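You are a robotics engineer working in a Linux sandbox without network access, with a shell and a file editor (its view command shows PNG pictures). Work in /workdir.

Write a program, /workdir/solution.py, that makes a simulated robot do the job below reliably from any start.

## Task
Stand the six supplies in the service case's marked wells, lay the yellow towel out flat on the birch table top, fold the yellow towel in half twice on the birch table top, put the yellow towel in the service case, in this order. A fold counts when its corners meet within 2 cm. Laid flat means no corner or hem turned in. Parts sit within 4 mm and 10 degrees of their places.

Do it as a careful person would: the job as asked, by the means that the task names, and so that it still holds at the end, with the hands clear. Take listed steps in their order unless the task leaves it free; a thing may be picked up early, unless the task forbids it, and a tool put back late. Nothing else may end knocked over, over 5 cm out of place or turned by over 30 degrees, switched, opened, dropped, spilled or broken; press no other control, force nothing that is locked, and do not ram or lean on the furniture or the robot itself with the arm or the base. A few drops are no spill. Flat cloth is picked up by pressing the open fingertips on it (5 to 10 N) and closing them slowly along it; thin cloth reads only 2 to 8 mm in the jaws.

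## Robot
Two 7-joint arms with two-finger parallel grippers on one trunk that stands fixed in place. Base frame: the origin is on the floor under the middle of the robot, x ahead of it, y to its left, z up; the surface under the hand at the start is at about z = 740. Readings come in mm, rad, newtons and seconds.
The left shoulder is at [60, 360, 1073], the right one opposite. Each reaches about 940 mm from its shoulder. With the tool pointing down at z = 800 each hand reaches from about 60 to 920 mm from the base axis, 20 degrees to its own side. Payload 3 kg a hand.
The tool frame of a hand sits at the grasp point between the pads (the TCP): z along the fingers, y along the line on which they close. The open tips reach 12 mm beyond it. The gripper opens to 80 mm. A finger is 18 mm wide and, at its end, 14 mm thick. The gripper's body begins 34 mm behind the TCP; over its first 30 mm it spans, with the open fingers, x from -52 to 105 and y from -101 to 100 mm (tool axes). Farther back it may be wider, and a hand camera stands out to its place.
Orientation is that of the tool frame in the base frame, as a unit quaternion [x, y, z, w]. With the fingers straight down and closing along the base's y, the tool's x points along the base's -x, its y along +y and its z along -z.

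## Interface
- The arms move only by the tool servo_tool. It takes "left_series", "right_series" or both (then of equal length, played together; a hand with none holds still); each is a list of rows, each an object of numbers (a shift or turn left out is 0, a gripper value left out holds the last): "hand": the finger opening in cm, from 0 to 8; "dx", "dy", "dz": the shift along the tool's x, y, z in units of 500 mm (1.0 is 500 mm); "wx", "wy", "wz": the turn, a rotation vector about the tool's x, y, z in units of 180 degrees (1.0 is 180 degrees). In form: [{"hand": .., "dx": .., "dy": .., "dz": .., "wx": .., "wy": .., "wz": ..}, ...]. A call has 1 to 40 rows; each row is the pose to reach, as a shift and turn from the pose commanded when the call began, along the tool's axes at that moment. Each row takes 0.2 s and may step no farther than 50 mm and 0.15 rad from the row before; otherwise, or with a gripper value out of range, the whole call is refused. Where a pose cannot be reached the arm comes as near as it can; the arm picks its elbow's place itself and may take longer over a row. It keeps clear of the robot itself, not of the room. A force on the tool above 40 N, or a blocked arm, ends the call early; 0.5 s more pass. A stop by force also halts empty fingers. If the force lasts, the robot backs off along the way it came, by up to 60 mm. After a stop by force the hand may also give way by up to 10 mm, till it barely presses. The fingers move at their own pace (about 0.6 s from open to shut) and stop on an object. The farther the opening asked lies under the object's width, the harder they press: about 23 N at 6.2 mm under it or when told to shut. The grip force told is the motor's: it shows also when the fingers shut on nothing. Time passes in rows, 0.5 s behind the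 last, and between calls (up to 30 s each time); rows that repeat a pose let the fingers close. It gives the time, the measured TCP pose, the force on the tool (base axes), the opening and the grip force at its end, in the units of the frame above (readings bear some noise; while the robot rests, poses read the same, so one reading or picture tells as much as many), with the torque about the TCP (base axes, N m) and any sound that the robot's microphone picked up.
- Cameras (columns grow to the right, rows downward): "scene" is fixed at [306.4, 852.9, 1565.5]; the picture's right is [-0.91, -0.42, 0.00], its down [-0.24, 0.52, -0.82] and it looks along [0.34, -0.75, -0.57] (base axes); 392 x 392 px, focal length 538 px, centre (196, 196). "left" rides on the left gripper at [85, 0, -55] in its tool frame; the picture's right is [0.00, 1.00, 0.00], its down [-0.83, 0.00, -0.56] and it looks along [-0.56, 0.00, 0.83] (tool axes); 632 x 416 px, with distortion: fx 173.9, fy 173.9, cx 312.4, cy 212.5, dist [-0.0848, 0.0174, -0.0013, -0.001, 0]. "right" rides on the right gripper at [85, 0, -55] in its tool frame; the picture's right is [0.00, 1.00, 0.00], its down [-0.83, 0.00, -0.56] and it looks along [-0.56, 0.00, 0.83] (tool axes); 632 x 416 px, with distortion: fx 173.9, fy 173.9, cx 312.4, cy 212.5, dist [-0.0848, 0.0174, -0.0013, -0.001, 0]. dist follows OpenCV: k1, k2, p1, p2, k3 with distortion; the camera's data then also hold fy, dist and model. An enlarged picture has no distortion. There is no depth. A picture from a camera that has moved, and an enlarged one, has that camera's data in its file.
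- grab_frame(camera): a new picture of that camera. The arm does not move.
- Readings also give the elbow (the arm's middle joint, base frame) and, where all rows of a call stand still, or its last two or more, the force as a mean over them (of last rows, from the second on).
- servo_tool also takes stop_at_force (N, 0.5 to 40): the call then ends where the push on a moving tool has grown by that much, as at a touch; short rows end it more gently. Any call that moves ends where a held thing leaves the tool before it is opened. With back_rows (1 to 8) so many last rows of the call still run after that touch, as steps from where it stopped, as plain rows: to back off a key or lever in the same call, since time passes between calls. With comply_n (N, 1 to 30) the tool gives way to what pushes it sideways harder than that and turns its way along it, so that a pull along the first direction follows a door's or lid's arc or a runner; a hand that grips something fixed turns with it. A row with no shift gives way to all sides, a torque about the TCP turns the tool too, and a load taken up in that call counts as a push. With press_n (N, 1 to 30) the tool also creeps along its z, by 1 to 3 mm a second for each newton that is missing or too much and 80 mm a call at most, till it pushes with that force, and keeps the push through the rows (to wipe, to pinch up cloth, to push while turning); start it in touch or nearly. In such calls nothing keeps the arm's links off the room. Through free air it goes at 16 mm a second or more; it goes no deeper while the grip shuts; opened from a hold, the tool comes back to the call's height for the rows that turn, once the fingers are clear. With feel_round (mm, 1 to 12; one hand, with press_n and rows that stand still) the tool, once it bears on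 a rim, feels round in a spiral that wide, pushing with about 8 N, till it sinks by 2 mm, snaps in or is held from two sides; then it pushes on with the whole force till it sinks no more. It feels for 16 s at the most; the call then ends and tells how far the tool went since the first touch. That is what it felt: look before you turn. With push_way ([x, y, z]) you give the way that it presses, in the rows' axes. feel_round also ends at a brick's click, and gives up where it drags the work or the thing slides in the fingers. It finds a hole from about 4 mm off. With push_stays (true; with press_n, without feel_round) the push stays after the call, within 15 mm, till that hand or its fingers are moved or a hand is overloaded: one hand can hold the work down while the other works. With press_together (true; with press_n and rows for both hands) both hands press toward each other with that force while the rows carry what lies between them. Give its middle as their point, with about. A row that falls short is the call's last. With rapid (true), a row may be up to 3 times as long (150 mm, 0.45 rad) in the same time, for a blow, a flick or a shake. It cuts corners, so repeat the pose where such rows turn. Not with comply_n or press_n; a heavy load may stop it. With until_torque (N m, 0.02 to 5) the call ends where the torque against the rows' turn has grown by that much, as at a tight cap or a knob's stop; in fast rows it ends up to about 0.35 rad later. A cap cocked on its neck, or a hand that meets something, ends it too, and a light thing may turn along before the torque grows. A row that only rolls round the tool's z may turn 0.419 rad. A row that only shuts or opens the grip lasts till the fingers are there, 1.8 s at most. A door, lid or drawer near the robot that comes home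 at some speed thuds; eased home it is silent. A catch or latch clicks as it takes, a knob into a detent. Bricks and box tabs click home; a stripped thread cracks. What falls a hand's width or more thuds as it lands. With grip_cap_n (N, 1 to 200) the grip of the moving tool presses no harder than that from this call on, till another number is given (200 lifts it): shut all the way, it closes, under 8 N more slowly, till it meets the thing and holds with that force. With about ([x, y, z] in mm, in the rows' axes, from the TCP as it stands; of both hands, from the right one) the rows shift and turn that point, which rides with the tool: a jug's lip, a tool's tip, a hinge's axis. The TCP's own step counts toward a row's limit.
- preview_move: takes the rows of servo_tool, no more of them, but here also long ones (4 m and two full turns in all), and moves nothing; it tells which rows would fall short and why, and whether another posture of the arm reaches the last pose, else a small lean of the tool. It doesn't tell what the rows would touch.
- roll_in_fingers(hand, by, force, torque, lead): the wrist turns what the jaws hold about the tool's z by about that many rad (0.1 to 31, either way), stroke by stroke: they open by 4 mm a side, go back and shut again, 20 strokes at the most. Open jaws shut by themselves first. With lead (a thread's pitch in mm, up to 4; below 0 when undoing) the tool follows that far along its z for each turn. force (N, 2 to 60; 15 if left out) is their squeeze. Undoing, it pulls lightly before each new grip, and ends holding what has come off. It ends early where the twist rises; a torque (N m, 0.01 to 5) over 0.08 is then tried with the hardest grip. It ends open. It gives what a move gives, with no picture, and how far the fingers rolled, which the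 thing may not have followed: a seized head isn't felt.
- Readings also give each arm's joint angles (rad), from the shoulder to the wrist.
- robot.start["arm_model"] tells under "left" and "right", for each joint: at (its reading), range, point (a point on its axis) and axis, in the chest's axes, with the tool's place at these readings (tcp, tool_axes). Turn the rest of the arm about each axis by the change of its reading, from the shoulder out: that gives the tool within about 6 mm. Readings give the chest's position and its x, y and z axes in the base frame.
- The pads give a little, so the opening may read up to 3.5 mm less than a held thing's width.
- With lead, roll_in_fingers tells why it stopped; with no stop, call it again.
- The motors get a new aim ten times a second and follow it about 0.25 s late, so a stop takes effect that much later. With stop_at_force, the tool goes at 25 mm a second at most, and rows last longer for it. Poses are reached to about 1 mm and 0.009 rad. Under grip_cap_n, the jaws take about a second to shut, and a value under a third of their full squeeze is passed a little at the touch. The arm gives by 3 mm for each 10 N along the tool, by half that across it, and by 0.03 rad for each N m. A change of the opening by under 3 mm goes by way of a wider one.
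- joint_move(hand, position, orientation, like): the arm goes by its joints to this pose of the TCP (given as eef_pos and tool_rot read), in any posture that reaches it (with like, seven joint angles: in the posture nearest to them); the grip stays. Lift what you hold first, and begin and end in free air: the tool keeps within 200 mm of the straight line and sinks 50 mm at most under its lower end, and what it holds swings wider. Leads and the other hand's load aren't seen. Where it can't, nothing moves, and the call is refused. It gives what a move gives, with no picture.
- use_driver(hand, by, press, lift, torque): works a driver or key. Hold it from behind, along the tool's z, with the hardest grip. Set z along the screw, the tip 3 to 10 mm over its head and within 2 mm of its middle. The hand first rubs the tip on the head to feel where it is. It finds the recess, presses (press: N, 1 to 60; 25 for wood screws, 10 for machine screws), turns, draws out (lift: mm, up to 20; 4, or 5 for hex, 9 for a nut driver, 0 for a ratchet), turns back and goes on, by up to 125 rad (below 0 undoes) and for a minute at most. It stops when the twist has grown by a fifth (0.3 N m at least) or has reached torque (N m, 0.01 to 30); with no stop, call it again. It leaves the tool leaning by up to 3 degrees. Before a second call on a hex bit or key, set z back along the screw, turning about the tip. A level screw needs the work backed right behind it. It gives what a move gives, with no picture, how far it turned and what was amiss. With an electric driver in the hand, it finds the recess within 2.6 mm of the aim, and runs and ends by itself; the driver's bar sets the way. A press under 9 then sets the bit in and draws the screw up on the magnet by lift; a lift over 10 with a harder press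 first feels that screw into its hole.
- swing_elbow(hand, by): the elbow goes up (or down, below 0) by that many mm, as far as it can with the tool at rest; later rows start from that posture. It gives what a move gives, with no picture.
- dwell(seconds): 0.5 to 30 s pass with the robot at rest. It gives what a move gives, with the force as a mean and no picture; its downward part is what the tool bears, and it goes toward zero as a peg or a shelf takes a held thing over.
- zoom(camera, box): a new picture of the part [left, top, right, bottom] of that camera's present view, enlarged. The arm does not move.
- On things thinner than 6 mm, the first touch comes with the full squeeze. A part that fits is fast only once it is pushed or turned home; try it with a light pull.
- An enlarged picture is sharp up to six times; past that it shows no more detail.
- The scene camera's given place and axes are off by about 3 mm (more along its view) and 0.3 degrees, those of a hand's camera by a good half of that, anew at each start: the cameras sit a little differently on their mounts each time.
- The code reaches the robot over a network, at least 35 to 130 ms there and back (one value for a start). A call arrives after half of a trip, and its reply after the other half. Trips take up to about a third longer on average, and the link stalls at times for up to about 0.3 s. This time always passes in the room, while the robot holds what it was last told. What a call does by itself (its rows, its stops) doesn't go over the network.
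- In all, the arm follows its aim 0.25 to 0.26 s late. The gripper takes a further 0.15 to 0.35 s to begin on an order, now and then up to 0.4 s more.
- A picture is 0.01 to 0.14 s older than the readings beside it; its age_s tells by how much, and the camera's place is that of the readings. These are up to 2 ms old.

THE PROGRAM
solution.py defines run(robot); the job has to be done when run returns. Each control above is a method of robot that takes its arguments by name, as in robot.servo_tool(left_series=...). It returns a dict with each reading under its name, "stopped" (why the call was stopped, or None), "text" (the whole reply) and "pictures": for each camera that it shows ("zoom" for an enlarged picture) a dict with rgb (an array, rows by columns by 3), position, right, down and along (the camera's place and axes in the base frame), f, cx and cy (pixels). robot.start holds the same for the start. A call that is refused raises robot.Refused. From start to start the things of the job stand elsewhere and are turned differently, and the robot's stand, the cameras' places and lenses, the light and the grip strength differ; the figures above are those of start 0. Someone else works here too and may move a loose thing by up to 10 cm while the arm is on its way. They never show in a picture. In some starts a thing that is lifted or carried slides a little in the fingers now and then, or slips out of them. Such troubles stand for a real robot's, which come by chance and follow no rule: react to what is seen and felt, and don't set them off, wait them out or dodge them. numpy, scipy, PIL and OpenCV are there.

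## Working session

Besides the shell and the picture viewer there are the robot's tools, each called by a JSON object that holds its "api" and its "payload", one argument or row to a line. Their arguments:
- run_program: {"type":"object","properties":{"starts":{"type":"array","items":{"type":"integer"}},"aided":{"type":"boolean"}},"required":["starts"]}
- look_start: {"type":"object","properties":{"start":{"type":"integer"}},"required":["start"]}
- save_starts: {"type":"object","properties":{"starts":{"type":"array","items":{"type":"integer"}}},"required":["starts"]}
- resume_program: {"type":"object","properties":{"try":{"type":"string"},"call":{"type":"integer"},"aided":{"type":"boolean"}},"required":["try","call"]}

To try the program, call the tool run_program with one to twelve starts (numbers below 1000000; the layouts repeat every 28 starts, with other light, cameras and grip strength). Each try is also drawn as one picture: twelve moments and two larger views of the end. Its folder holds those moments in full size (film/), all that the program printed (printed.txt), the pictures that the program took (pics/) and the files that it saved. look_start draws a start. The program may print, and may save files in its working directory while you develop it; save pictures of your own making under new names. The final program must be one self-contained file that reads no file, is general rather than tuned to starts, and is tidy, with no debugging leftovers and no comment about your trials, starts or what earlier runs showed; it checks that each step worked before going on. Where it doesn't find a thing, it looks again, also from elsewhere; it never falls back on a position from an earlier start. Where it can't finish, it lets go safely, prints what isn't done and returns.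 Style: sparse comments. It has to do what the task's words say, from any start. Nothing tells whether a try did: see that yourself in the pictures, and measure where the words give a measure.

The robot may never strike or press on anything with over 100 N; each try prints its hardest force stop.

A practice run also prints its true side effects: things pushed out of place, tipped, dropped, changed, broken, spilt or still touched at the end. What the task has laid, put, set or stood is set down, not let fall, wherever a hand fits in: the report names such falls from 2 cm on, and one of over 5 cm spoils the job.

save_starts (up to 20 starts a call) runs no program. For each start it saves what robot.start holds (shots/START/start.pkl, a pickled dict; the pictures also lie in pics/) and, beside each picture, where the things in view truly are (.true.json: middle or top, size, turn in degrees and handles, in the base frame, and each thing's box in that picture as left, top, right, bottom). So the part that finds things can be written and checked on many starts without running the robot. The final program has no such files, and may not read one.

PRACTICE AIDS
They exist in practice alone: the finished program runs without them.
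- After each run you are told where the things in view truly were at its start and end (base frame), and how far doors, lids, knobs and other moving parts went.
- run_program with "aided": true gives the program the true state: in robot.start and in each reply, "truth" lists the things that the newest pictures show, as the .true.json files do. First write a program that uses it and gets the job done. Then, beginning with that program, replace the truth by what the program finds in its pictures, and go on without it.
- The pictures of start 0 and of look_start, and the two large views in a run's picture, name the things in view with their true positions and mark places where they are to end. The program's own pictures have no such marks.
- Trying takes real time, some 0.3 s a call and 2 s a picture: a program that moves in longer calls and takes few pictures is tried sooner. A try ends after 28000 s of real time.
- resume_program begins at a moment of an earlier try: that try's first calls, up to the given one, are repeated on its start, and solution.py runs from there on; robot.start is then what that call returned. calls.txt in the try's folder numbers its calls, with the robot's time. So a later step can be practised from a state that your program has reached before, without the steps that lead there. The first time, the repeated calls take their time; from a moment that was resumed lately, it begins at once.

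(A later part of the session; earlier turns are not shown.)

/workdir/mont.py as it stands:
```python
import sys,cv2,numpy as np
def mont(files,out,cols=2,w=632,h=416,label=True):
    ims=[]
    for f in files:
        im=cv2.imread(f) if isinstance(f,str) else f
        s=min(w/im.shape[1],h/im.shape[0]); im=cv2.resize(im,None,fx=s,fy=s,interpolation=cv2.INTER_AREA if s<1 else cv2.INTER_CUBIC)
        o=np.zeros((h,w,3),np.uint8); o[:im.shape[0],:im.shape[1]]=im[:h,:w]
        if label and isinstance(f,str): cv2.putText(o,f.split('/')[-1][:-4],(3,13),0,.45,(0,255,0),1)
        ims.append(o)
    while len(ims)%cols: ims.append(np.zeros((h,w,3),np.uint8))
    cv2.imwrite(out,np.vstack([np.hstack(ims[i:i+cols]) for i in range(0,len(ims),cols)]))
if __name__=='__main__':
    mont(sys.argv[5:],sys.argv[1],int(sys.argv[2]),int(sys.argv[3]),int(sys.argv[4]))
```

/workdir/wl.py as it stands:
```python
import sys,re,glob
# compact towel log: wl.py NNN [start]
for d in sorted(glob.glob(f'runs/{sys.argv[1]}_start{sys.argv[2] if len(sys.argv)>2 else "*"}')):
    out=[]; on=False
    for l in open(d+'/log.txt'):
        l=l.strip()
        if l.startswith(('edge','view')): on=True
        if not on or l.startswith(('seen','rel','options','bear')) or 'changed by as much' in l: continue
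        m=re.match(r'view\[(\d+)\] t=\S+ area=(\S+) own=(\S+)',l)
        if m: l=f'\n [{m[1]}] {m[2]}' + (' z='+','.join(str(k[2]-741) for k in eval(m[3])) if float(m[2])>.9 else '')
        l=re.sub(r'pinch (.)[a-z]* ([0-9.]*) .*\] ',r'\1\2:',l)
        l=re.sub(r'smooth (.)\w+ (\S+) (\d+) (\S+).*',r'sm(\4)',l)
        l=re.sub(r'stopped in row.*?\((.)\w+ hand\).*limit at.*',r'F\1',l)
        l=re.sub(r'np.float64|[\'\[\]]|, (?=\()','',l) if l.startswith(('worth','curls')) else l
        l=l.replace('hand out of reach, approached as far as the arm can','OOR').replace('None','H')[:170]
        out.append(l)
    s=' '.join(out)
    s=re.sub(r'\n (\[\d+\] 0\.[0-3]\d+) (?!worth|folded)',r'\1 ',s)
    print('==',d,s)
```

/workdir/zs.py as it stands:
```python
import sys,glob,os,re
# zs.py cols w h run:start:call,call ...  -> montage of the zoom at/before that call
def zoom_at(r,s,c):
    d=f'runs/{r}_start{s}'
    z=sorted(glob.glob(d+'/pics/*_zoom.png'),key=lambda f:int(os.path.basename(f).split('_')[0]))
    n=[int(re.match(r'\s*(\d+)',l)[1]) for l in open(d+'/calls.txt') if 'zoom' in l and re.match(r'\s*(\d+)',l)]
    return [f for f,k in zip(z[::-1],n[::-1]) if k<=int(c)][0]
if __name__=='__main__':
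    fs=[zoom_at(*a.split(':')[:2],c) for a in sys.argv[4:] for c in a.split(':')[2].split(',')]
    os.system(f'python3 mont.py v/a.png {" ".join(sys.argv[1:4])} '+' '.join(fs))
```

{"api": "run_program", "payload": {
  "starts": [5,6,7,9,11,12],
  "aided": true
}}

```text
start 5: the program ran to its end; ended at 691 s after 319 calls; force stops 18, the hardest at 40 N; side effects: none; picture: runs/122_start5/film.png
truly, at the start (base frame, mm): air duster can middle [768.0, 193.0, 789.0], turned -88.0 degrees; screen cleaner bottle middle [823.0, -56.0, 781.0], turned 99.0 degrees; foam swab tube middle [828.0, 239.0, 782.0], turned -68.0 degrees; thermal paste jar middle [830.0, 113.0, 763.0], turned -44.0 degrees; fan oil bottle middle [823.0, 173.0, 773.0], turned 134.0 degrees; solder coil tube middle [769.0, -114.0, 776.0], turned -102.0 degrees; yellow towel middle [572.0, -147.0, 760.0], its own corners [[691.0, -151.0, 744.0], [638.0, -194.0, 741.0], [530.0, -226.0, 741.0], [559.0, -28.0, 741.0]], 30% lying open; birch table top top [661.0, 65.0, 740.0], turned 90.0 degrees; service case top [621.0, 97.0, 747.0], turned 90.0 degrees; amplifier knob middle [571.0, 355.0, 749.0], turned -65.0 degrees; amplifier knob middle [627.0, 355.0, 749.0], turned -110.0 degrees; amplifier knob middle [571.0, 415.0, 749.0], turned -130.0 degrees; fuse cap middle [683.0, 355.0, 753.0], turned -90.0 degrees; amplifier knob middle [627.0, 415.0, 749.0], turned -30.0 degrees; tube shield middle [739.0, 355.0, 771.0], turned -90.0 degrees; service case middle [621.0, 140.0, 756.0], turned -90.0 degrees
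truly, at the end (base frame, mm): air duster can middle [768.0, 193.0, 789.0], turned -88.0 degrees; screen cleaner bottle middle [823.0, -56.0, 781.0], turned 99.0 degrees; foam swab tube middle [828.0, 239.0, 782.0], turned -68.0 degrees; thermal paste jar middle [830.0, 113.0, 763.0], turned -44.0 degrees; fan oil bottle middle [823.0, 173.0, 773.0], turned 134.0 degrees; solder coil tube middle [769.0, -114.0, 776.0], turned -102.0 degrees; yellow towel middle [363.0, 63.0, 747.0], its own corners [[297.0, -24.0, 741.0], [254.0, 74.0, 741.0], [255.0, 86.0, 743.0], [299.0, -29.0, 741.0]], 30% lying open; birch table top top [661.0, 65.0, 740.0], turned 90.0 degrees; service case top [621.0, 97.0, 747.0], turned 90.0 degrees; tube amplifier chassis middle [641.0, 615.0, 799.0], turned -90.0 degrees; amplifier knob middle [571.0, 415.0, 749.0], turned -130.0 degrees; service case middle [621.0, 140.0, 756.0], turned -90.0 degrees; amplifier knob middle [571.0, 355.0, 749.0], turned -65.0 degrees; amplifier knob middle [627.0, 415.0, 749.0], turned -30.0 degrees; amplifier knob middle [627.0, 355.0, 749.0], turned -110.0 degrees; amplifier knob middle [683.0, 415.0, 749.0], turned -80.0 degrees

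start 6: the program ran to its end; ended at 681 s after 282 calls; force stops 3, the hardest at 40 N; side effects: none; picture: runs/122_start6/film.png
truly, at the start (base frame, mm): air duster can middle [688.0, -60.0, 789.0], turned 157.0 degrees; screen cleaner bottle middle [823.0, 18.0, 781.0], turned 136.0 degrees; foam swab tube middle [757.0, 268.0, 782.0], turned -46.0 degrees; thermal paste jar middle [825.0, 129.0, 763.0], turned 147.0 degrees; fan oil bottle middle [821.0, 239.0, 773.0], turned -1.0 degrees; solder coil tube middle [776.0, 163.0, 776.0], turned -142.0 degrees; yellow towel middle [590.0, -158.0, 761.0], its own corners [[690.0, -97.0, 745.0], [655.0, -173.0, 741.0], [581.0, -259.0, 741.0], [502.0, -63.0, 745.0]], 21% lying open; birch table top top [661.0, 65.0, 740.0], turned 90.0 degrees; service case top [621.0, 97.0, 747.0], turned 90.0 degrees; service case middle [621.0, 140.0, 756.0], turned -90.0 degrees; amplifier knob middle [571.0, 355.0, 749.0], turned -65.0 degrees; amplifier knob middle [627.0, 355.0, 749.0], turned -110.0 degrees; amplifier knob middle [571.0, 415.0, 749.0], turned -130.0 degrees; fuse cap middle [683.0, 355.0, 753.0], turned -90.0 degrees; amplifier knob middle [627.0, 415.0, 749.0], turned -30.0 degrees; tube shield middle [739.0, 355.0, 771.0], turned -90.0 degrees
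truly, at the end (base frame, mm): air duster can middle [728.0, -55.0, 789.0], turned 152.0 degrees; screen cleaner bottle middle [823.0, 18.0, 781.0], turned 136.0 degrees; foam swab tube middle [757.0, 268.0, 782.0], turned -46.0 degrees; thermal paste jar middle [825.0, 129.0, 763.0], turned 147.0 degrees; fan oil bottle middle [821.0, 239.0, 773.0], turned -1.0 degrees; solder coil tube middle [776.0, 163.0, 776.0], turned -142.0 degrees; yellow towel middle [502.0, -195.0, 743.0], its own corners [[662.0, -343.0, 741.0], [352.0, -347.0, 756.0], [349.0, -103.0, 743.0], [648.0, -46.0, 741.0]], 90% lying open; birch table top top [661.0, 65.0, 740.0], turned 90.0 degrees; service case top [620.0, 97.0, 747.0], turned 90.0 degrees; tube amplifier chassis middle [641.0, 615.0, 799.0], turned -90.0 degrees; amplifier knob middle [571.0, 415.0, 749.0], turned -130.0 degrees; amplifier knob middle [571.0, 355.0, 749.0], turned -65.0 degrees; amplifier knob middle [627.0, 415.0, 749.0], turned -30.0 degrees; amplifier knob middle [627.0, 355.0, 749.0], turned -110.0 degrees; amplifier knob middle [683.0, 415.0, 749.0], turned -80.0 degrees; preamp tube middle [649.0, 827.0, 782.0], turned -10.0 degrees

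start 7: the program ran to its end; ended at 1033 s after 451 calls; force stops 3, the hardest at 43 N; side effects: none; picture: runs/122_start7/film.png
truly, at the start (base frame, mm): air duster can middle [803.0, -113.0, 789.0], turned 110.0 degrees; screen cleaner bottle middle [807.0, -342.0, 781.0], turned -40.0 degrees; foam swab tube middle [786.0, -8.0, 782.0], turned -29.0 degrees; thermal paste jar middle [822.0, 79.0, 763.0], turned 66.0 degrees; fan oil bottle middle [796.0, -200.0, 773.0], turned 174.0 degrees; solder coil tube middle [821.0, 32.0, 776.0], turned 80.0 degrees; yellow towel middle [601.0, -370.0, 764.0], its own corners [[705.0, -386.0, 749.0], [642.0, -420.0, 741.0], [539.0, -433.0, 741.0], [595.0, -234.0, 751.0]], 21% lying open; birch table top top [661.0, -135.0, 740.0], turned 90.0 degrees; service case top [621.0, -103.0, 747.0], turned 90.0 degrees; tube shield middle [739.0, 155.0, 771.0], turned -90.0 degrees; service case middle [621.0, -60.0, 756.0], turned -90.0 degrees; fuse cap middle [683.0, 155.0, 753.0], turned -90.0 degrees; tube shield middle [795.0, 155.0, 771.0], turned -90.0 degrees; amplifier knob middle [627.0, 155.0, 749.0], turned -110.0 degrees; amplifier knob middle [571.0, 155.0, 749.0], turned -65.0 degrees; tube shield middle [795.0, 215.0, 771.0], turned -90.0 degrees
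truly, at the end (base frame, mm): air duster can middle [803.0, -113.0, 789.0], turned 110.0 degrees; screen cleaner bottle middle [807.0, -342.0, 781.0], turned -40.0 degrees; foam swab tube middle [786.0, -8.0, 782.0], turned -29.0 degrees; thermal paste jar middle [822.0, 79.0, 763.0], turned 66.0 degrees; fan oil bottle middle [796.0, -200.0, 773.0], turned 174.0 degrees; solder coil tube middle [821.0, 32.0, 776.0], turned 80.0 degrees; yellow towel middle [296.0, 82.0, 742.0], its own corners [[236.0, 238.0, 749.0], [246.0, 249.0, 741.0], [215.0, -63.0, 724.0], [208.0, -54.0, 728.0]], 49% lying open; birch table top top [661.0, -135.0, 740.0], turned 90.0 degrees; service case top [621.0, -103.0, 747.0], turned 90.0 degrees; amplifier knob middle [571.0, 155.0, 749.0], turned -65.0 degrees; amplifier knob middle [571.0, 215.0, 749.0], turned -130.0 degrees; preamp tube middle [649.0, 627.0, 782.0], turned -10.0 degrees; amplifier knob middle [627.0, 155.0, 749.0], turned -110.0 degrees; service case middle [621.0, -60.0, 756.0], turned -90.0 degrees; pilot bulb middle [595.0, 733.0, 763.0], turned -90.0 degrees; amplifier knob middle [627.0, 215.0, 749.0], turned -30.0 degrees

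start 9: the program ran to its end; ended at 452 s after 209 calls; force stops 0; side effects: none; picture: runs/122_start9/film.png
truly, at the start (base frame, mm): air duster can middle [810.0, -147.0, 789.0], turned 158.0 degrees; screen cleaner bottle middle [790.0, -53.0, 781.0], turned 132.0 degrees; foam swab tube middle [765.0, 201.0, 782.0], turned -67.0 degrees; thermal paste jar middle [778.0, 102.0, 763.0], turned 69.0 degrees; fan oil bottle middle [825.0, 153.0, 773.0], turned 11.0 degrees; solder coil tube middle [761.0, 10.0, 776.0], turned 28.0 degrees; yellow towel middle [636.0, -295.0, 765.0], its own corners [[723.0, -263.0, 755.0], [701.0, -318.0, 741.0], [591.0, -381.0, 764.0], [580.0, -182.0, 743.0]], 19% lying open; birch table top top [661.0, -35.0, 740.0], turned 90.0 degrees; service case top [621.0, -3.0, 747.0], turned 90.0 degrees; service case middle [621.0, 40.0, 756.0], turned -90.0 degrees; amplifier knob middle [571.0, 255.0, 749.0], turned -65.0 degrees; amplifier knob middle [627.0, 255.0, 749.0], turned -110.0 degrees; fuse cap middle [683.0, 255.0, 753.0], turned -90.0 degrees; amplifier knob middle [571.0, 315.0, 749.0], turned -130.0 degrees; tube shield middle [739.0, 255.0, 771.0], turned -90.0 degrees; amplifier knob middle [627.0, 315.0, 749.0], turned -30.0 degrees
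truly, at the end (base frame, mm): air duster can middle [810.0, -147.0, 789.0], turned 158.0 degrees; screen cleaner bottle middle [790.0, -53.0, 781.0], turned 132.0 degrees; foam swab tube middle [765.0, 201.0, 782.0], turned -67.0 degrees; thermal paste jar middle [778.0, 102.0, 763.0], turned 69.0 degrees; fan oil bottle middle [825.0, 153.0, 773.0], turned 11.0 degrees; solder coil tube middle [761.0, 10.0, 776.0], turned 28.0 degrees; yellow towel middle [618.0, -7.0, 751.0], its own corners [[548.0, -78.0, 754.0], [544.0, -84.0, 749.0], [541.0, -81.0, 750.0], [538.0, -80.0, 751.0]], 26% lying open; birch table top top [661.0, -35.0, 740.0], turned 90.0 degrees; service case top [621.0, -3.0, 747.0], turned 90.0 degrees; service case middle [621.0, 40.0, 756.0], turned -90.0 degrees; tube amplifier chassis middle [641.0, 515.0, 799.0], turned -90.0 degrees; cartridge fuse middle [595.0, 727.0, 760.0], turned 90.0 degrees; preamp tube middle [649.0, 727.0, 782.0], turned -10.0 degrees; service kit leaflet middle [964.0, 58.0, 873.0], turned -92.0 degrees; tube shield middle [739.0, 255.0, 771.0], turned -90.0 degrees; amplifier knob middle [571.0, 315.0, 749.0], turned -130.0 degrees

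start 11: the program ran to its end; ended at 646 s after 282 calls; force stops 1, the hardest at 40 N; side effects: none; picture: runs/122_start11/film.png
truly, at the start (base frame, mm): air duster can middle [777.0, 206.0, 789.0], turned 173.0 degrees; screen cleaner bottle middle [828.0, 16.0, 781.0], turned 128.0 degrees; foam swab tube middle [819.0, 292.0, 782.0], turned -9.0 degrees; thermal paste jar middle [821.0, -70.0, 763.0], turned -31.0 degrees; fan oil bottle middle [754.0, 97.0, 773.0], turned 81.0 degrees; solder coil tube middle [834.0, 91.0, 776.0], turned 112.0 degrees; yellow towel middle [610.0, -200.0, 761.0], its own corners [[722.0, -206.0, 745.0], [670.0, -237.0, 741.0], [574.0, -278.0, 741.0], [573.0, -77.0, 742.0]], 27% lying open; birch table top top [661.0, 65.0, 740.0], turned 90.0 degrees; service case top [621.0, 97.0, 747.0], turned 90.0 degrees; service case middle [621.0, 140.0, 756.0], turned -90.0 degrees; amplifier knob middle [571.0, 355.0, 749.0], turned -65.0 degrees; amplifier knob middle [627.0, 355.0, 749.0], turned -110.0 degrees; amplifier knob middle [571.0, 415.0, 749.0], turned -130.0 degrees; fuse cap middle [683.0, 355.0, 753.0], turned -90.0 degrees; amplifier knob middle [627.0, 415.0, 749.0], turned -30.0 degrees; tube shield middle [739.0, 355.0, 771.0], turned -90.0 degrees
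truly, at the end (base frame, mm): air duster can middle [777.0, 206.0, 789.0], turned 173.0 degrees; screen cleaner bottle middle [828.0, 16.0, 781.0], turned 128.0 degrees; foam swab tube middle [819.0, 292.0, 782.0], turned -9.0 degrees; thermal paste jar middle [821.0, -70.0, 763.0], turned -31.0 degrees; fan oil bottle middle [754.0, 97.0, 773.0], turned 81.0 degrees; solder coil tube middle [834.0, 91.0, 776.0], turned 112.0 degrees; yellow towel middle [504.0, -162.0, 745.0], its own corners [[322.0, -261.0, 741.0], [467.0, -50.0, 741.0], [577.0, -54.0, 742.0], [588.0, -329.0, 741.0]], 68% lying open; birch table top top [661.0, 65.0, 740.0], turned 90.0 degrees; service case top [621.0, 97.0, 747.0], turned 90.0 degrees; tube amplifier chassis middle [641.0, 615.0, 799.0], turned -90.0 degrees; amplifier knob middle [571.0, 415.0, 749.0], turned -130.0 degrees; amplifier knob middle [571.0, 355.0, 749.0], turned -65.0 degrees; amplifier knob middle [627.0, 415.0, 749.0], turned -30.0 degrees; amplifier knob middle [627.0, 355.0, 749.0], turned -110.0 degrees; amplifier knob middle [683.0, 415.0, 749.0], turned -80.0 degrees; preamp tube middle [649.0, 827.0, 782.0], turned -10.0 degrees

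start 12: the program ran to its end; ended at 486 s after 214 calls; force stops 1, the hardest at 40 N; side effects: none; picture: runs/122_start12/film.png
truly, at the start (base frame, mm): air duster can middle [767.0, 188.0, 789.0], turned -103.0 degrees; screen cleaner bottle middle [771.0, 78.0, 781.0], turned 110.0 degrees; foam swab tube middle [794.0, 286.0, 782.0], turned -29.0 degrees; thermal paste jar middle [788.0, -18.0, 763.0], turned -153.0 degrees; fan oil bottle middle [825.0, 36.0, 773.0], turned 171.0 degrees; solder coil tube middle [828.0, 226.0, 776.0], turned -165.0 degrees; yellow towel middle [595.0, -134.0, 759.0], its own corners [[710.0, -110.0, 741.0], [666.0, -166.0, 741.0], [568.0, -229.0, 741.0], [523.0, -8.0, 741.0]], 32% lying open; birch table top top [661.0, 65.0, 740.0], turned 90.0 degrees; service case top [621.0, 97.0, 747.0], turned 90.0 degrees; amplifier knob middle [571.0, 355.0, 749.0], turned -65.0 degrees; service case middle [621.0, 140.0, 756.0], turned -90.0 degrees; amplifier knob middle [571.0, 415.0, 749.0], turned -130.0 degrees; amplifier knob middle [627.0, 355.0, 749.0], turned -110.0 degrees; amplifier knob middle [627.0, 415.0, 749.0], turned -30.0 degrees; fuse cap middle [683.0, 355.0, 753.0], turned -90.0 degrees; amplifier knob middle [683.0, 415.0, 749.0], turned -80.0 degrees
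truly, at the end (base frame, mm): air duster can middle [784.0, 198.0, 789.0], turned -100.0 degrees; screen cleaner bottle middle [771.0, 78.0, 781.0], turned 110.0 degrees; foam swab tube middle [794.0, 286.0, 782.0], turned -29.0 degrees; thermal paste jar middle [788.0, -18.0, 763.0], turned -153.0 degrees; fan oil bottle middle [825.0, 36.0, 773.0], turned 171.0 degrees; solder coil tube middle [828.0, 226.0, 776.0], turned -165.0 degrees; yellow towel middle [627.0, 94.0, 751.0], its own corners [[554.0, 17.0, 751.0], [559.0, 18.0, 753.0], [558.0, 16.0, 748.0], [555.0, 14.0, 749.0]], 25% lying open; birch table top top [661.0, 65.0, 740.0], turned 90.0 degrees; service case top [621.0, 97.0, 747.0], turned 90.0 degrees; service case middle [621.0, 140.0, 756.0], turned -90.0 degrees; tube amplifier chassis middle [641.0, 615.0, 799.0], turned -90.0 degrees; amplifier knob middle [571.0, 415.0, 749.0], turned -130.0 degrees; amplifier knob middle [571.0, 355.0, 749.0], turned -65.0 degrees; amplifier knob middle [627.0, 415.0, 749.0], turned -30.0 degrees; amplifier knob middle [627.0, 355.0, 749.0], turned -110.0 degrees; amplifier knob middle [683.0, 415.0, 749.0], turned -80.0 degrees
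```

```bash
cd /workdir; cat > w.sh <<'E'
python3 wl.py $@ | sed 's/worth //; s/[()]//g; s/, / /g; s/folded? //; s/grip [^ ]* [^ ]* //; s/ \[H H\]//g; s/\(taken\| in\) \[[^]]*\] \([0-9.]*\) [^ ]*/\1 \2/g; s/row [0-9]* row [0-9]*: //g; s/ at its end 1 is at the shoulder//g' | cut -c1-300
E
sed -i 's/\[:130\]/[:170]/' wl.py; sh w.sh 122
```

```text
== runs/122_start11 edge 236.0 246.0 
 [9] 0.271 c2:69 0.3c1:52 -0.8c0:1 0.4c3:2 0.6 4 110 l0.11:2.0 [21] 0.363 r6:2.6 taut 298 2.0 2.5 [0 0] taut 299 2.0 2.5 [0 0] 
 [51] 0.234 c1:8 -0.1c0:73 0.6c2:4 0.7c3:45 -0.1 4 110 l0.11:3.1 [65] 0.306 
 [72] 0.321 c3:3 0.7c3:112 -0.4c0:51 0.1c2:80 -0.9 4 112 r0.11:2.1 [83] 0.253 l0.11:2.9 taut 258 2.9 2.1 [H 0] taut 255 2.5 2.1 [H 0] 
 [112] 0.439 c3:121 -0.6c3:2 -0.1c0:3 0.9c1:4 0.7 3 122 l0.11:2.1 
 [125] 0.495 r6:2.9 taut 394 1.9 3.3 [0 H] 
 [140] 0.493 l5:3.4 taut 238 3.4 3.0 
 [167] 0.500 c1:1 0.9c3:25 0.1c2:4 0.9c0:1 1.0 3 72 l0.11:2.2 
 [179] 0.408 r0.11:2.7 taut 376 2.2 2.7 [0 0] 
 [193] 0.482 
 [196] 0.486 l4:3.0 taut 243 2.2 2.7 [H 0] [228] Fl 
 [236] 0.715 c3:4 0.7c2:61 -0.1c1:8 0.9c0:38 -0.5 3 247 hem 1 -89 273 r6:2.8 l6:4.2 taut 251 3.7 2.8 [0 0] 
 [265] 0.694 c0:3 0.9c3:12 0.7c2:63 0.7c1:64 -0.3 1 234 hem 1 -103 278 r6:2.5 [271] left OOR: the arm would meet the other arm; short by 6.0 mm and 0.017 rad REFUSED joint_move it found no way there; nothing moved [272] left OOR: the arm would meet the other arm; short by 23.0 mm and 0.07 rad [274] 
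 [281] 0.692 c0:3 0.9c3:9 0.2c2:64 -0.1c1:63 -0.5 3 234 time
== runs/122_start12 edge 234.0 246.0 
 [9] 0.312 c2:5 0.3c0:4 0.7c3:2 0.6c3:82 -0.2 4 80 r0.11:1.7 [19] 0.360 l6:2.4 taut 261 2.4 1.7 [0 -45] taut 261 2.4 1.7 [0 -45] 
 [46] 0.709 c3:40 0.9c0:3 0.9c1:4 0.1c2:29 0.2 3 219 hem 1 -8 312 r6:2.6 l6:2.9 taut 282 2.7 2.6 
 [75] 1.006 z=1,0,0,0 c3:3 0.3c0:4 0.9c1:4 0.8c2:1 0.6 1 306 smc3:4 
 [84] 1.007 z=1,0,0,0 c3:2 0.5c0:4 0.8c1:5 0.8c2:2 0.6 1 310 hem -1 -90 311 [89] Fr r6:2.6 l6:2.8 taut 293 2.8 2.6 
 [115] 1.008 z=1,0,0,0 c2:1 0.8c3:3 0.6c0:4 0.8c1:3 0.9 0 308 curls c2:1 0c3:3 -1c0:4 1c1:3 0 l6:2.6 r6:2.3 [[3,-4,27],[2,-11,6]] 
 [138] 0.508 [160.3 321.4] 0.967 pairs=[3,4,316,316,318,314] strip [ 36.3 -80. ] 0.1 
 [151] 0.511 [161.3 324.4] 0.957 pairs=[3,2,315,316,317,314] strip [-0.7 -1.1] -0.4 notch [28 28 28 27 27 28 29 34 30 27 26 25 25 25 26] 9.0 ridge [6.9 4.0] [[28,-40,16],[-6,-44,13]] 
 [181] 0.262 [161.3 162.9] 0.978 pairs=[5,5,6,4,9,4] 
 [184] 0.262 [161.3 162.9] 0.977 pairs=[5,5,6,4,9,4] 
 [196] 0.264 [161.4 163.9] 0.976 pairs=[5,5,6,3,8,4] taken 4.3 pairs=[6,5,5,4,8,4] in 4.4 pairs=[6,3,6,3,5,7] 
 [214] 0.258 [164.2 164.9] 0.935 pairs=[5,4,5,4,5,7] PACKED
== runs/122_start5 edge 236.0 246.0 
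 [10] 0.298 c2:80 -0.7c1:44 -0.8c0:9 0.3c3:62 0.3 4 118 l0.11:2.6 
 [23] 0.463 r6:2.9 taut 359 2.6 2.9 [0 H] 
 [37] 0.508 
 [40] 0.533 l5:0.2 l8:2.2 taut 256 2.2 2.9 
 [70] 0.628 c1:2 0.7c2:82 0.8c3:3 0.4c0:1 0.5 3 210 hem 1 -69 291 [75] Fr [77] Fr [79] Fr [84] Fr [86] Fr [88] Fr [92] Fr [94] Fr [95] Fr [96] Fr [97] Fr [99] Fr [100] Fr 
 [104] 0.622 c1:17 -0.4c2:83 0.9c3:1 0.3c0:1 0.6 4 210 r4:2.8 [128] 0.261 [134] Fl [136] Fl l6:2.5 taut 330 2.5 2.4 [0 0] 
 [147] 0.482 
 [150] 0.477 r5:2.8 taut 271 2.7 2.7 [0 H] 
 [174] 0.812 c1:2 0.8c2:0 1.0c3:1 0.5c0:2 0.7 2 260 hem 1 -93 315 r6:2.7 l6:2.4 taut 263 2.3 2.7 [0 H] 
 [205] 0.996 z=2,0,4,0 c0:2 0.7c1:2 0.9c2:1 0.8c3:1 0.5 1 306 smc3:3 
 [214] 0.995 z=2,0,4,0 c0:2 0.8c1:2 0.9c2:1 0.8c3:1 0.6 0 306 curls c0:2 1c1:2 0c2:1 3c3:1 2 l6:2.6 r6:2.6 [[19,-27,27],[13,-28,12]] 
 [237] 0.504 [161.  318.7] 0.963 pairs=[4,1,313,315,314,314] strip [ 36.2 -79.7] 0.2 
 [251] 0.505 [162.4 319.7] 0.953 pairs=[3,2,313,314,313,314] strip [ 0.1 -0.9] 0.3 [263] Fl notch [25 25 25 25 24 25 24 24 24 24 23 24 24 24 24] 1.0 [273] Fl 
 [284] 0.503 [161.3 316.2] 0.967 pairs=[6,8,314,304,310,308] strip [-3.5 -0.5] 0.1 [297] Fl notch [24 24 24 24 25 26 29 34 30 28 26 25 25 25 26] 10.0 ridge [3.6 2.9] [[23,-33,14],[-19,-25,8]] 
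 [316] 0.290 [189.4 201.2] 0.747 pairs=[107,123,12,5,118,112] 
 [319] 0.290 c3:1 0.6c3:154 0.9c2:202 0.9c2:91 0.6 0 145 time
== runs/122_start6 edge 238.0 246.0 
 [10] 0.220 c2:41 -1.0c1:42 -0.9c0:2 -0.3c3:5 0.5 6 102 r0.11:3.5 [21] 0.352 l6:2.6 taut 350 2.6 3.2 [H 0] 
 [36] 0.661 
 [39] 0.676 [45] Fr r5:2.7 taut 288 2.4 2.7 
 [65] 0.978 z=0,17,0,0 c0:3 0.8c3:3 0.9c2:4 0.7c1:8 0.8 0 296 hem 1 6 308 r6:2.7 l6:2.7 taut 281 2.7 2.7 
 [94] 1.007 z=0,23,0,0 c0:3 0.9c3:2 1.0c2:2 0.8c1:11 -0.1 1 303 smc1:4 
 [103] 1.007 z=0,16,0,0 c0:3 0.9c3:2 0.9c2:2 0.8c1:6 0.9 0 311 curls c0:3 0c3:2 -2c2:2 -1c1:6 15 hem -1 -90 312 r6:2.6 
 [122] 0.989 z=0,20,0,0 c0:2 0.9c3:2 0.8c2:2 0.8c1:9 0.9 0 298 hem 1 -93 314 r6:2.6 l6:1.9 taut 255 1.9 2.6 [0 H] 
 [152] 0.859 c1:6 0.8c0:2 0.7c3:1 0.9c2:3 0.8 0 239 hem -1 -84 312 [156] Fr r6:2.5 l6:2.6 taut 297 2.4 2.5 
 [182] 1.006 z=0,21,0,0 c2:3 0.8c1:9 0.8c0:1 0.6c3:3 0.8 0 303 hem 1 -89 314 r6:2.7 l6:1.8 taut 263 1.8 2.7 [0 H] 
 [213] 0.970 z=1,23,0,0 c3:2 0.8c2:2 0.8c1:12 0.3c0:2 0.7 1 287 smc1:10 
 [222] 0.987 z=1,18,0,0 c3:2 0.8c2:2 0.8c1:8 1.0c0:2 0.7 0 301 hem 1 -89 313 r6:2.4 l6:2.7 taut 266 2.6 2.4 [0 H] 
 [252] 0.877 c0:2 0.7c3:2 0.9c2:2 0.9c1:45 0.6 1 260 hem 1 -84 305 [256] Fr r6:2.8 l6:2.3 taut 275 2.2 2.9 [0 H] 
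 [282] 0.903 z=0,15,2,0 c1:5 0.9c0:2 0.9c3:5 0.7c2:32 0.8 0 279 time
== runs/122_start7 edge 236.0 246.0 
 [9] 0.214 c2:58 -0.6c0:1 0.2c3:6 -0.1c2:46 -1.0 5 92 l0.11:3.2 [21] 0.336 
 [28] 0.333 c1:44 -0.6c1:27 -0.5c3:7 -0.1c2:64 0.5 5 71 l0.11:2.2 
 [40] 0.523 r4:2.9 taut 338 2.2 2.9 [45 H] 
 [69] 0.622 
 [72] 0.622 l4:3.1 taut 261 2.5 2.9 [0 H] 
 [111] 0.954 z=5,9,1,1 c3:4 1.0c2:3 1.0c1:5 -0.2c0:3 0.7 2 291 smc1:19 smc3:123 
 [126] 0.978 z=5,9,1,1 c3:3 0.9c2:3 0.9c1:4 0.3c0:3 0.8 1 300 hem 1 -2 300 r6:2.8 l6:2.7 taut 280 2.7 2.8 
 [155] 0.979 z=4,11,0,1 c3:3 0.9c2:3 0.8c1:6 0.7c0:3 0.7 0 303 hem -1 -2 313 r6:2.8 l6:3.9 taut 289 2.2 2.6 
 [184] 0.985 z=4,11,0,1 c3:4 0.8c2:3 0.8c1:5 0.7c0:1 0.9 0 301 hem 1 -4 307 r6:2.9 l6:3.2 taut 295 2.7 2.9 
 [214] 0.954 z=4,10,0,1 c3:3 0.9c2:3 0.6c1:5 0.7c0:2 0.9 0 287 hem -1 -10 312 r6:2.5 [221] Fr l6:3.9 taut 291 2.8 2.5 
 [244] 0.995 z=4,15,0,1 c3:3 0.9c2:3 0.6c1:8 0.4c0:2 0.9 1 302 smc1:4 
 [253] 0.999 z=4,17,0,1 c3:4 0.9c2:3 0.6c1:10 0.6c0:3 0.9 0 307 curls c3:4 2c2:3 0c1:10 13c0:3 5 l6:2.4 r6:2.7 [[11,-14,43],[-3,10,6]] 
 [276] 0.503 [158.8 320.4] 0.97 pairs=[7,5,315,316,319,312] strip [ 40.1 -81.1] -0.2 
 [290] 0.505 [161.6 322.5] 0.949 pairs=[10,6,315,315,318,312] strip [ 0.1 -0.6] -0.6 [303] Fl notch [26 26 26 26 26 26 26 26 27 27 28 28 28 27 27] 1.0 
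 [320] 0.503 [162.1 316.3] 0.962 pairs=[9,10,315,303,311,307] strip [-2.  -4.1] -1.6 notch [26 25 25 25 25 25 26 26 26 25 24 24 24 24 24] 1.0 [342] Fl 
 [353] 0.501 [162.1 317.1] 0.955 pairs=[12,15,316,298,309,305] strip [-2.8 -3.4] -3.2 notch [25 25 25 24 24 25 25 25 25 24 23 24 23 23 24] 1.0 
 [381] 0.499 [162. 317.] 0.952 pairs=[11,12,315,300,309,306] strip [-3.1 -2.6] -3.9 notch [24 25 24 24 26 29 32 33 28 27 25 24 24 25 25] 10.0 ridge [6.9 2.5] 
 [413] 0.492 [163.1 316. ] 0.936 pairs=[12,11,315,300,308,307] strip [-3.8  0.6] -6.0 notch [18 19 20 23 25 26 26 25 24 22 21 21 21 21 22] 4.0 ridge [6.8 2.6] 
 [445] 0.488 [162.4 318.3] 0.924 pairs=[17,12,314,294,303,306] 
 [448] 0.487 [162.2 318.3] 0.925 pairs=[17,12,314,294,303,306] 
 [451] 0.488 c3:7 0.3c2:145 0.8c1:148 0.9c0:3 0.5 2 149 time
== runs/122_start9 edge 236.0 246.0 
 [9] 0.197 c2:5 -0.0c1:29 -0.9c0:4 0.0c3:4 0.2 5 88 l0.11:3.4 [21] 0.393 r6:2.6 taut 347 3.4 2.5 [22 H] 
 [35] 0.576 
 [38] 0.635 l5:2.6 taut 269 2.6 2.5 
 [62] 0.997 z=2,0,0,3 c1:29 -0.0c2:3 0.9c3:2 0.9c0:0 0.8 1 283 smc1:30 
 [71] 0.990 z=2,1,0,3 c1:30 0.1c2:2 0.9c3:1 0.8c0:0 0.9 1 283 hem 1 3 311 r6:2.7 l6:10.3 taut 295 2.9 2.7 
 [101] 0.997 z=0,0,0,1 c1:1 0.3c2:3 0.7c3:2 0.9c0:1 0.8 1 308 smc1:7 
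 [110] 0.999 z=0,0,0,1 c1:2 0.8c2:3 0.7c3:2 0.9c0:1 0.8 0 308 curls c1:2 -4c2:3 -3c3:2 0c0:1 0 l6:2.7 r6:2.8 [[11,-14,37],[-1,2,10]] 
 [133] 0.507 [160.3 319.4] 0.97 pairs=[316,316,2,2,316,316] strip [ 36.5 -80.2] 0.4 
 [146] 0.511 [161.8 320.7] 0.964 pairs=[315,316,2,1,315,316] strip [-2.3 -1.3] 0.1 notch [28 27 27 27 27 27 30 40 32 29 28 27 27 27 27] 13.0 ridge [5.7 2.9] [[26,-37,15],[-3,-48,13]] 
 [173] 0.260 [161.5 161.6] 0.975 pairs=[11,3,11,3,5,13] 
 [176] 0.260 [161.4 161.6] 0.975 pairs=[11,3,11,3,5,13] 
 [189] 0.260 [161.4 162.1] 0.974 pairs=[11,2,11,4,5,13] taken 4.9 pairs=[11,2,12,6,5,13] in 5.0 pairs=[10,4,4,11,9,8] 
 [209] 0.268 [163.2 168.1] 0.957 pairs=[9,3,4,11,9,7] PACKED
```

```bash
cd /workdir; f(){ sed 's/np.float64//g; s/the force on the tool.*//; s/pairs=.*//; s/open=.*//; s/ //g' | cut -c1-130 | tr '\n' ' '; echo; echo; }; grep -A24 "view\[251\]" runs/122_start5/log.txt | f; grep -A40 "view\[290\]" runs/122_start7/log.txt | f; grep -A12 "view\[146\]" runs/122_start9/log.txt | f;  grep -A12 "view\[151\]" runs/122_start12/log.txt | f; for s in 5:251:316 7:290:413 9:146:172 12:151:180; do IFS=: read a b c <<< $s; echo -n "$a: "; grep zoom runs/122_start$a/calls.txt | awk -v b=$b -v c=$c '$1>b && $1<c {printf $1" "}'; echo; done
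```

```text
view[251]t=554.0area=0.505own=[[233,-79,743],[231,-79,741],[232,234,742],[231,235,743]] folded?[162.4319.7]0.953 strip[0.1-0.9]0.3 rel[[27,-39,16],[7,-57,17]][[158,-73,-17],[158,-75,-19],[-155,-71,-18],[-156,-72,-17]] bear[((754.4),(6.35)),((755.1),(7.39))] [263]stoppedinrow3(lefthand): bear[((754.2),(5.99)),((754.9),(7.57))] notch[252525252425242424242324242424]1.0 bear[((754.1),(6.35)),((755.0),(7.65))] [273]stoppedinrow10(lefthand): bear[((754.6),(6.21)),((754.6),(6.99))] view[284]t=619.6area=0.503own=[[227,-74,745],[228,-78,741],[232,236,741],[227,230,742]] folded?[161.3316.2]0.967 strip[-3.5-0.5]0.1 rel[[24,-32,15],[-19,-25,8]][[153,-74,-15],[157,-73,-19],[-157,-68,-19],[-151,-73,-18]] [297]stoppedinrow3(lefthand): bear[((754.1),(6.17)),((754.2),(5.7))] notch[242424242526293430282625252526]10.0 rel[14.3,15.1][[141,-74,-11],[143,-75,-14],[-146,-69,-13],[-140,-73,-12]] ridge[3.6,2.9] grip[3.6,2.9][[23,-33,14],[-19,-25,8]] rel[[138,-77,-18],[139,-78,-21],[-146,-66,-19],[-141,-70,-19]] relhang[[16,-71,-152],[29,22,-194],[23,17,-192],[-20,-71,-150]] relland[[29,-42,9],[-21,38,19]][[-140,-69,-19],[-182,28,-19],[-181,40,-17],[-139,-73,-19]] view[316]t=689.2area=0.290own=[[297,-24,741],[254,74,741],[255,86,743],[299,-29,741]] 

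view[290]t=688.2area=0.505own=[[229,236,748],[228,233,739],[232,-82,741],[229,-79,745]] folded?[161.6322.5]0.949 strip[0.1-0.6]-0.6 rel[[29,-41,16],[6,-55,17]][[-155,-74,-13],[-152,-75,-22],[163,-69,-20],[160,-72,-16]] [303]stoppedinrow3(lefthand): bear[((754.3),(6.34)),((754.9),(5.72))] notch[262626262626262627272828282727]1.0 bear[((754.3),(5.51)),((754.9),(7.59))] view[320]t=748.3area=0.503own=[[230,230,749],[233,234,741],[226,-81,740],[221,-73,743]] folded?[162.1316.3]0.962 strip[-2.-4.1]-1.6 rel[[25,-36,16],[-20,-21,9]][[-154,-75,-12],[-158,-72,-20],[157,-73,-21],[150,-79,-18]] bear[((754.3),(6.55)),((754.5),(8.04))] notch[262525252525262626252424242424]1.0 bear[((754.0),(6.45)),((754.5),(5.56))] [342]stoppedinrow1(lefthand): bear[((754.2),(5.66)),((754.6),(5.69))] view[353]t=811.5area=0.501own=[[232,231,749],[237,238,741],[224,-78,735],[216,-66,740]] folded?[162.1317.1]0.955 strip[-2.8-3.4]-3.2 rel[[27,-38,17],[-27,1,8]][[-151,-75,-10],[-158,-71,-18],[158,-70,-24],[146,-78,-19]] bear[((754.1),(5.72)),((754.3),(8.38))] notch[252525242425252525242324232324]1.0 bear[((754.3),(7.71)),((754.5),(7.83))] view[381]t=883.0area=0.499own=[[234,233,749],[239,239,741],[220,-75,734],[214,-66,740]] folded?[162.317.]0.952 strip[-3.1-2.6]-3.9 rel[[31,-44,18],[2,-50,17]][[-149,-80,-11],[-156,-75,-19],[159,-69,-26],[150,-75,-20]] bear[((754.3),(8.13)),((754.3),(7.46))] notch[242524242629323328272524242525]10.0 rel[16.1,15.7][[-137,-78,-6],[-143,-75,-13],[151,-66,-19],[143,-73,-13]] ridge[6.9,2.5] bear[((754.2),(5.95)),((754.4),(7.13))] view[413]t=954.4area=0.492own=[[239,238,749],[244,245,741],[216,-69,732],[211,-60,737]] folded?[163.1316.]0.936 strip[-3.80.6]-6.0 rel[[30,-42,17],[-22,-10,11]][[-150,-74,-11],[-157,-70,-19],[158,-64,-28],[150,-70,-23]] bear[((754.5),(5.65)),((754.0),(5.62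))] notch[181920232526262524222121212122]4.0 rel[15.6,15.6][[-137,-79,-6],[-145,-74,-13],[152,-59,-20],[143,-66,-14]] ridge[6.8,2.6] 

view[146]t=325.5area=0.511own=[[227,235,742],[229,-80,743],[229,-80,741],[227,236,741]] folded?[161.8320.7]0.964 strip[-2.3-1.3]0.1 rel[[26,-37,15],[6,-56,17]][[-157,-74,-18],[158,-74,-17],[158,-74,-19],[-158,-74,-19]] bear[((754.2),(6.88)),((754.5),(5.84))] notch[282727272727304032292827272727]13.0 rel[15.2,14.5][[-142,-77,-12],[143,-74,-12],[143,-74,-14],[-142,-76,-14]] ridge[5.7,2.9] grip[5.7,2.9][[26,-37,15],[-3,-48,13]] rel[[-140,-75,-18],[140,-74,-17],[141,-75,-19],[-140,-75,-20]] relhang[[-15,-80,-146],[-4,-66,-151],[-6,-78,-156],[-10,-79,-153]] relland[[30,-46,10],[-5,16,16]][[-143,-77,-14],[-133,-79,-20],[-143,-74,-19],[-145,-75,-18]] view[173]t=388.5area=0.260own=[[293,-32,746],[303,-34,742],[293,-29,742],[291,-30,744]] 

view[151]t=355.7area=0.511own=[[230,240,741],[231,238,743],[228,-77,749],[228,-76,747]] folded?[161.3324.4]0.957 strip[-0.7-1.1]-0.4 rel[[28,-40,16],[5,-55,17]][[-160,-71,-19],[-158,-70,-17],[157,-72,-11],[156,-72,-13]] bear[((754.3),(5.99)),((754.3),(6.67))] notch[282828272728293430272625252526]9.0 rel[15.7,15.5][[-146,-73,-13],[-144,-72,-11],[142,-74,-6],[141,-74,-8]] ridge[6.9,4.0] grip[6.9,4.0][[28,-40,16],[-6,-44,13]] rel[[-143,-76,-20],[-141,-75,-19],[138,-77,-13],[138,-76,-15]] relhang[[0,-74,-157],[-6,-69,-146],[7,-70,-154],[7,-74,-152]] relland[[31,-48,10],[-9,21,16]][[-147,-74,-17],[-143,-73,-15],[-138,-73,-19],[-143,-75,-18]] view[181]t=422.2area=0.262own=[[286,-28,742],[290,-26,745],[295,-26,741],[290,-28,742]] 

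5: 268 283 284 302 305 315 
7: 308 319 320 338 352 353 368 380 381 397 400 412 
9: 159 162 
12: 167 170 
```

```bash
cd /workdir && python3 zs.py 3 520 330 122:5:268,302,305 122:7:308,338,400 122:9:159,162 122:12:170
```

```text
(no output)
```

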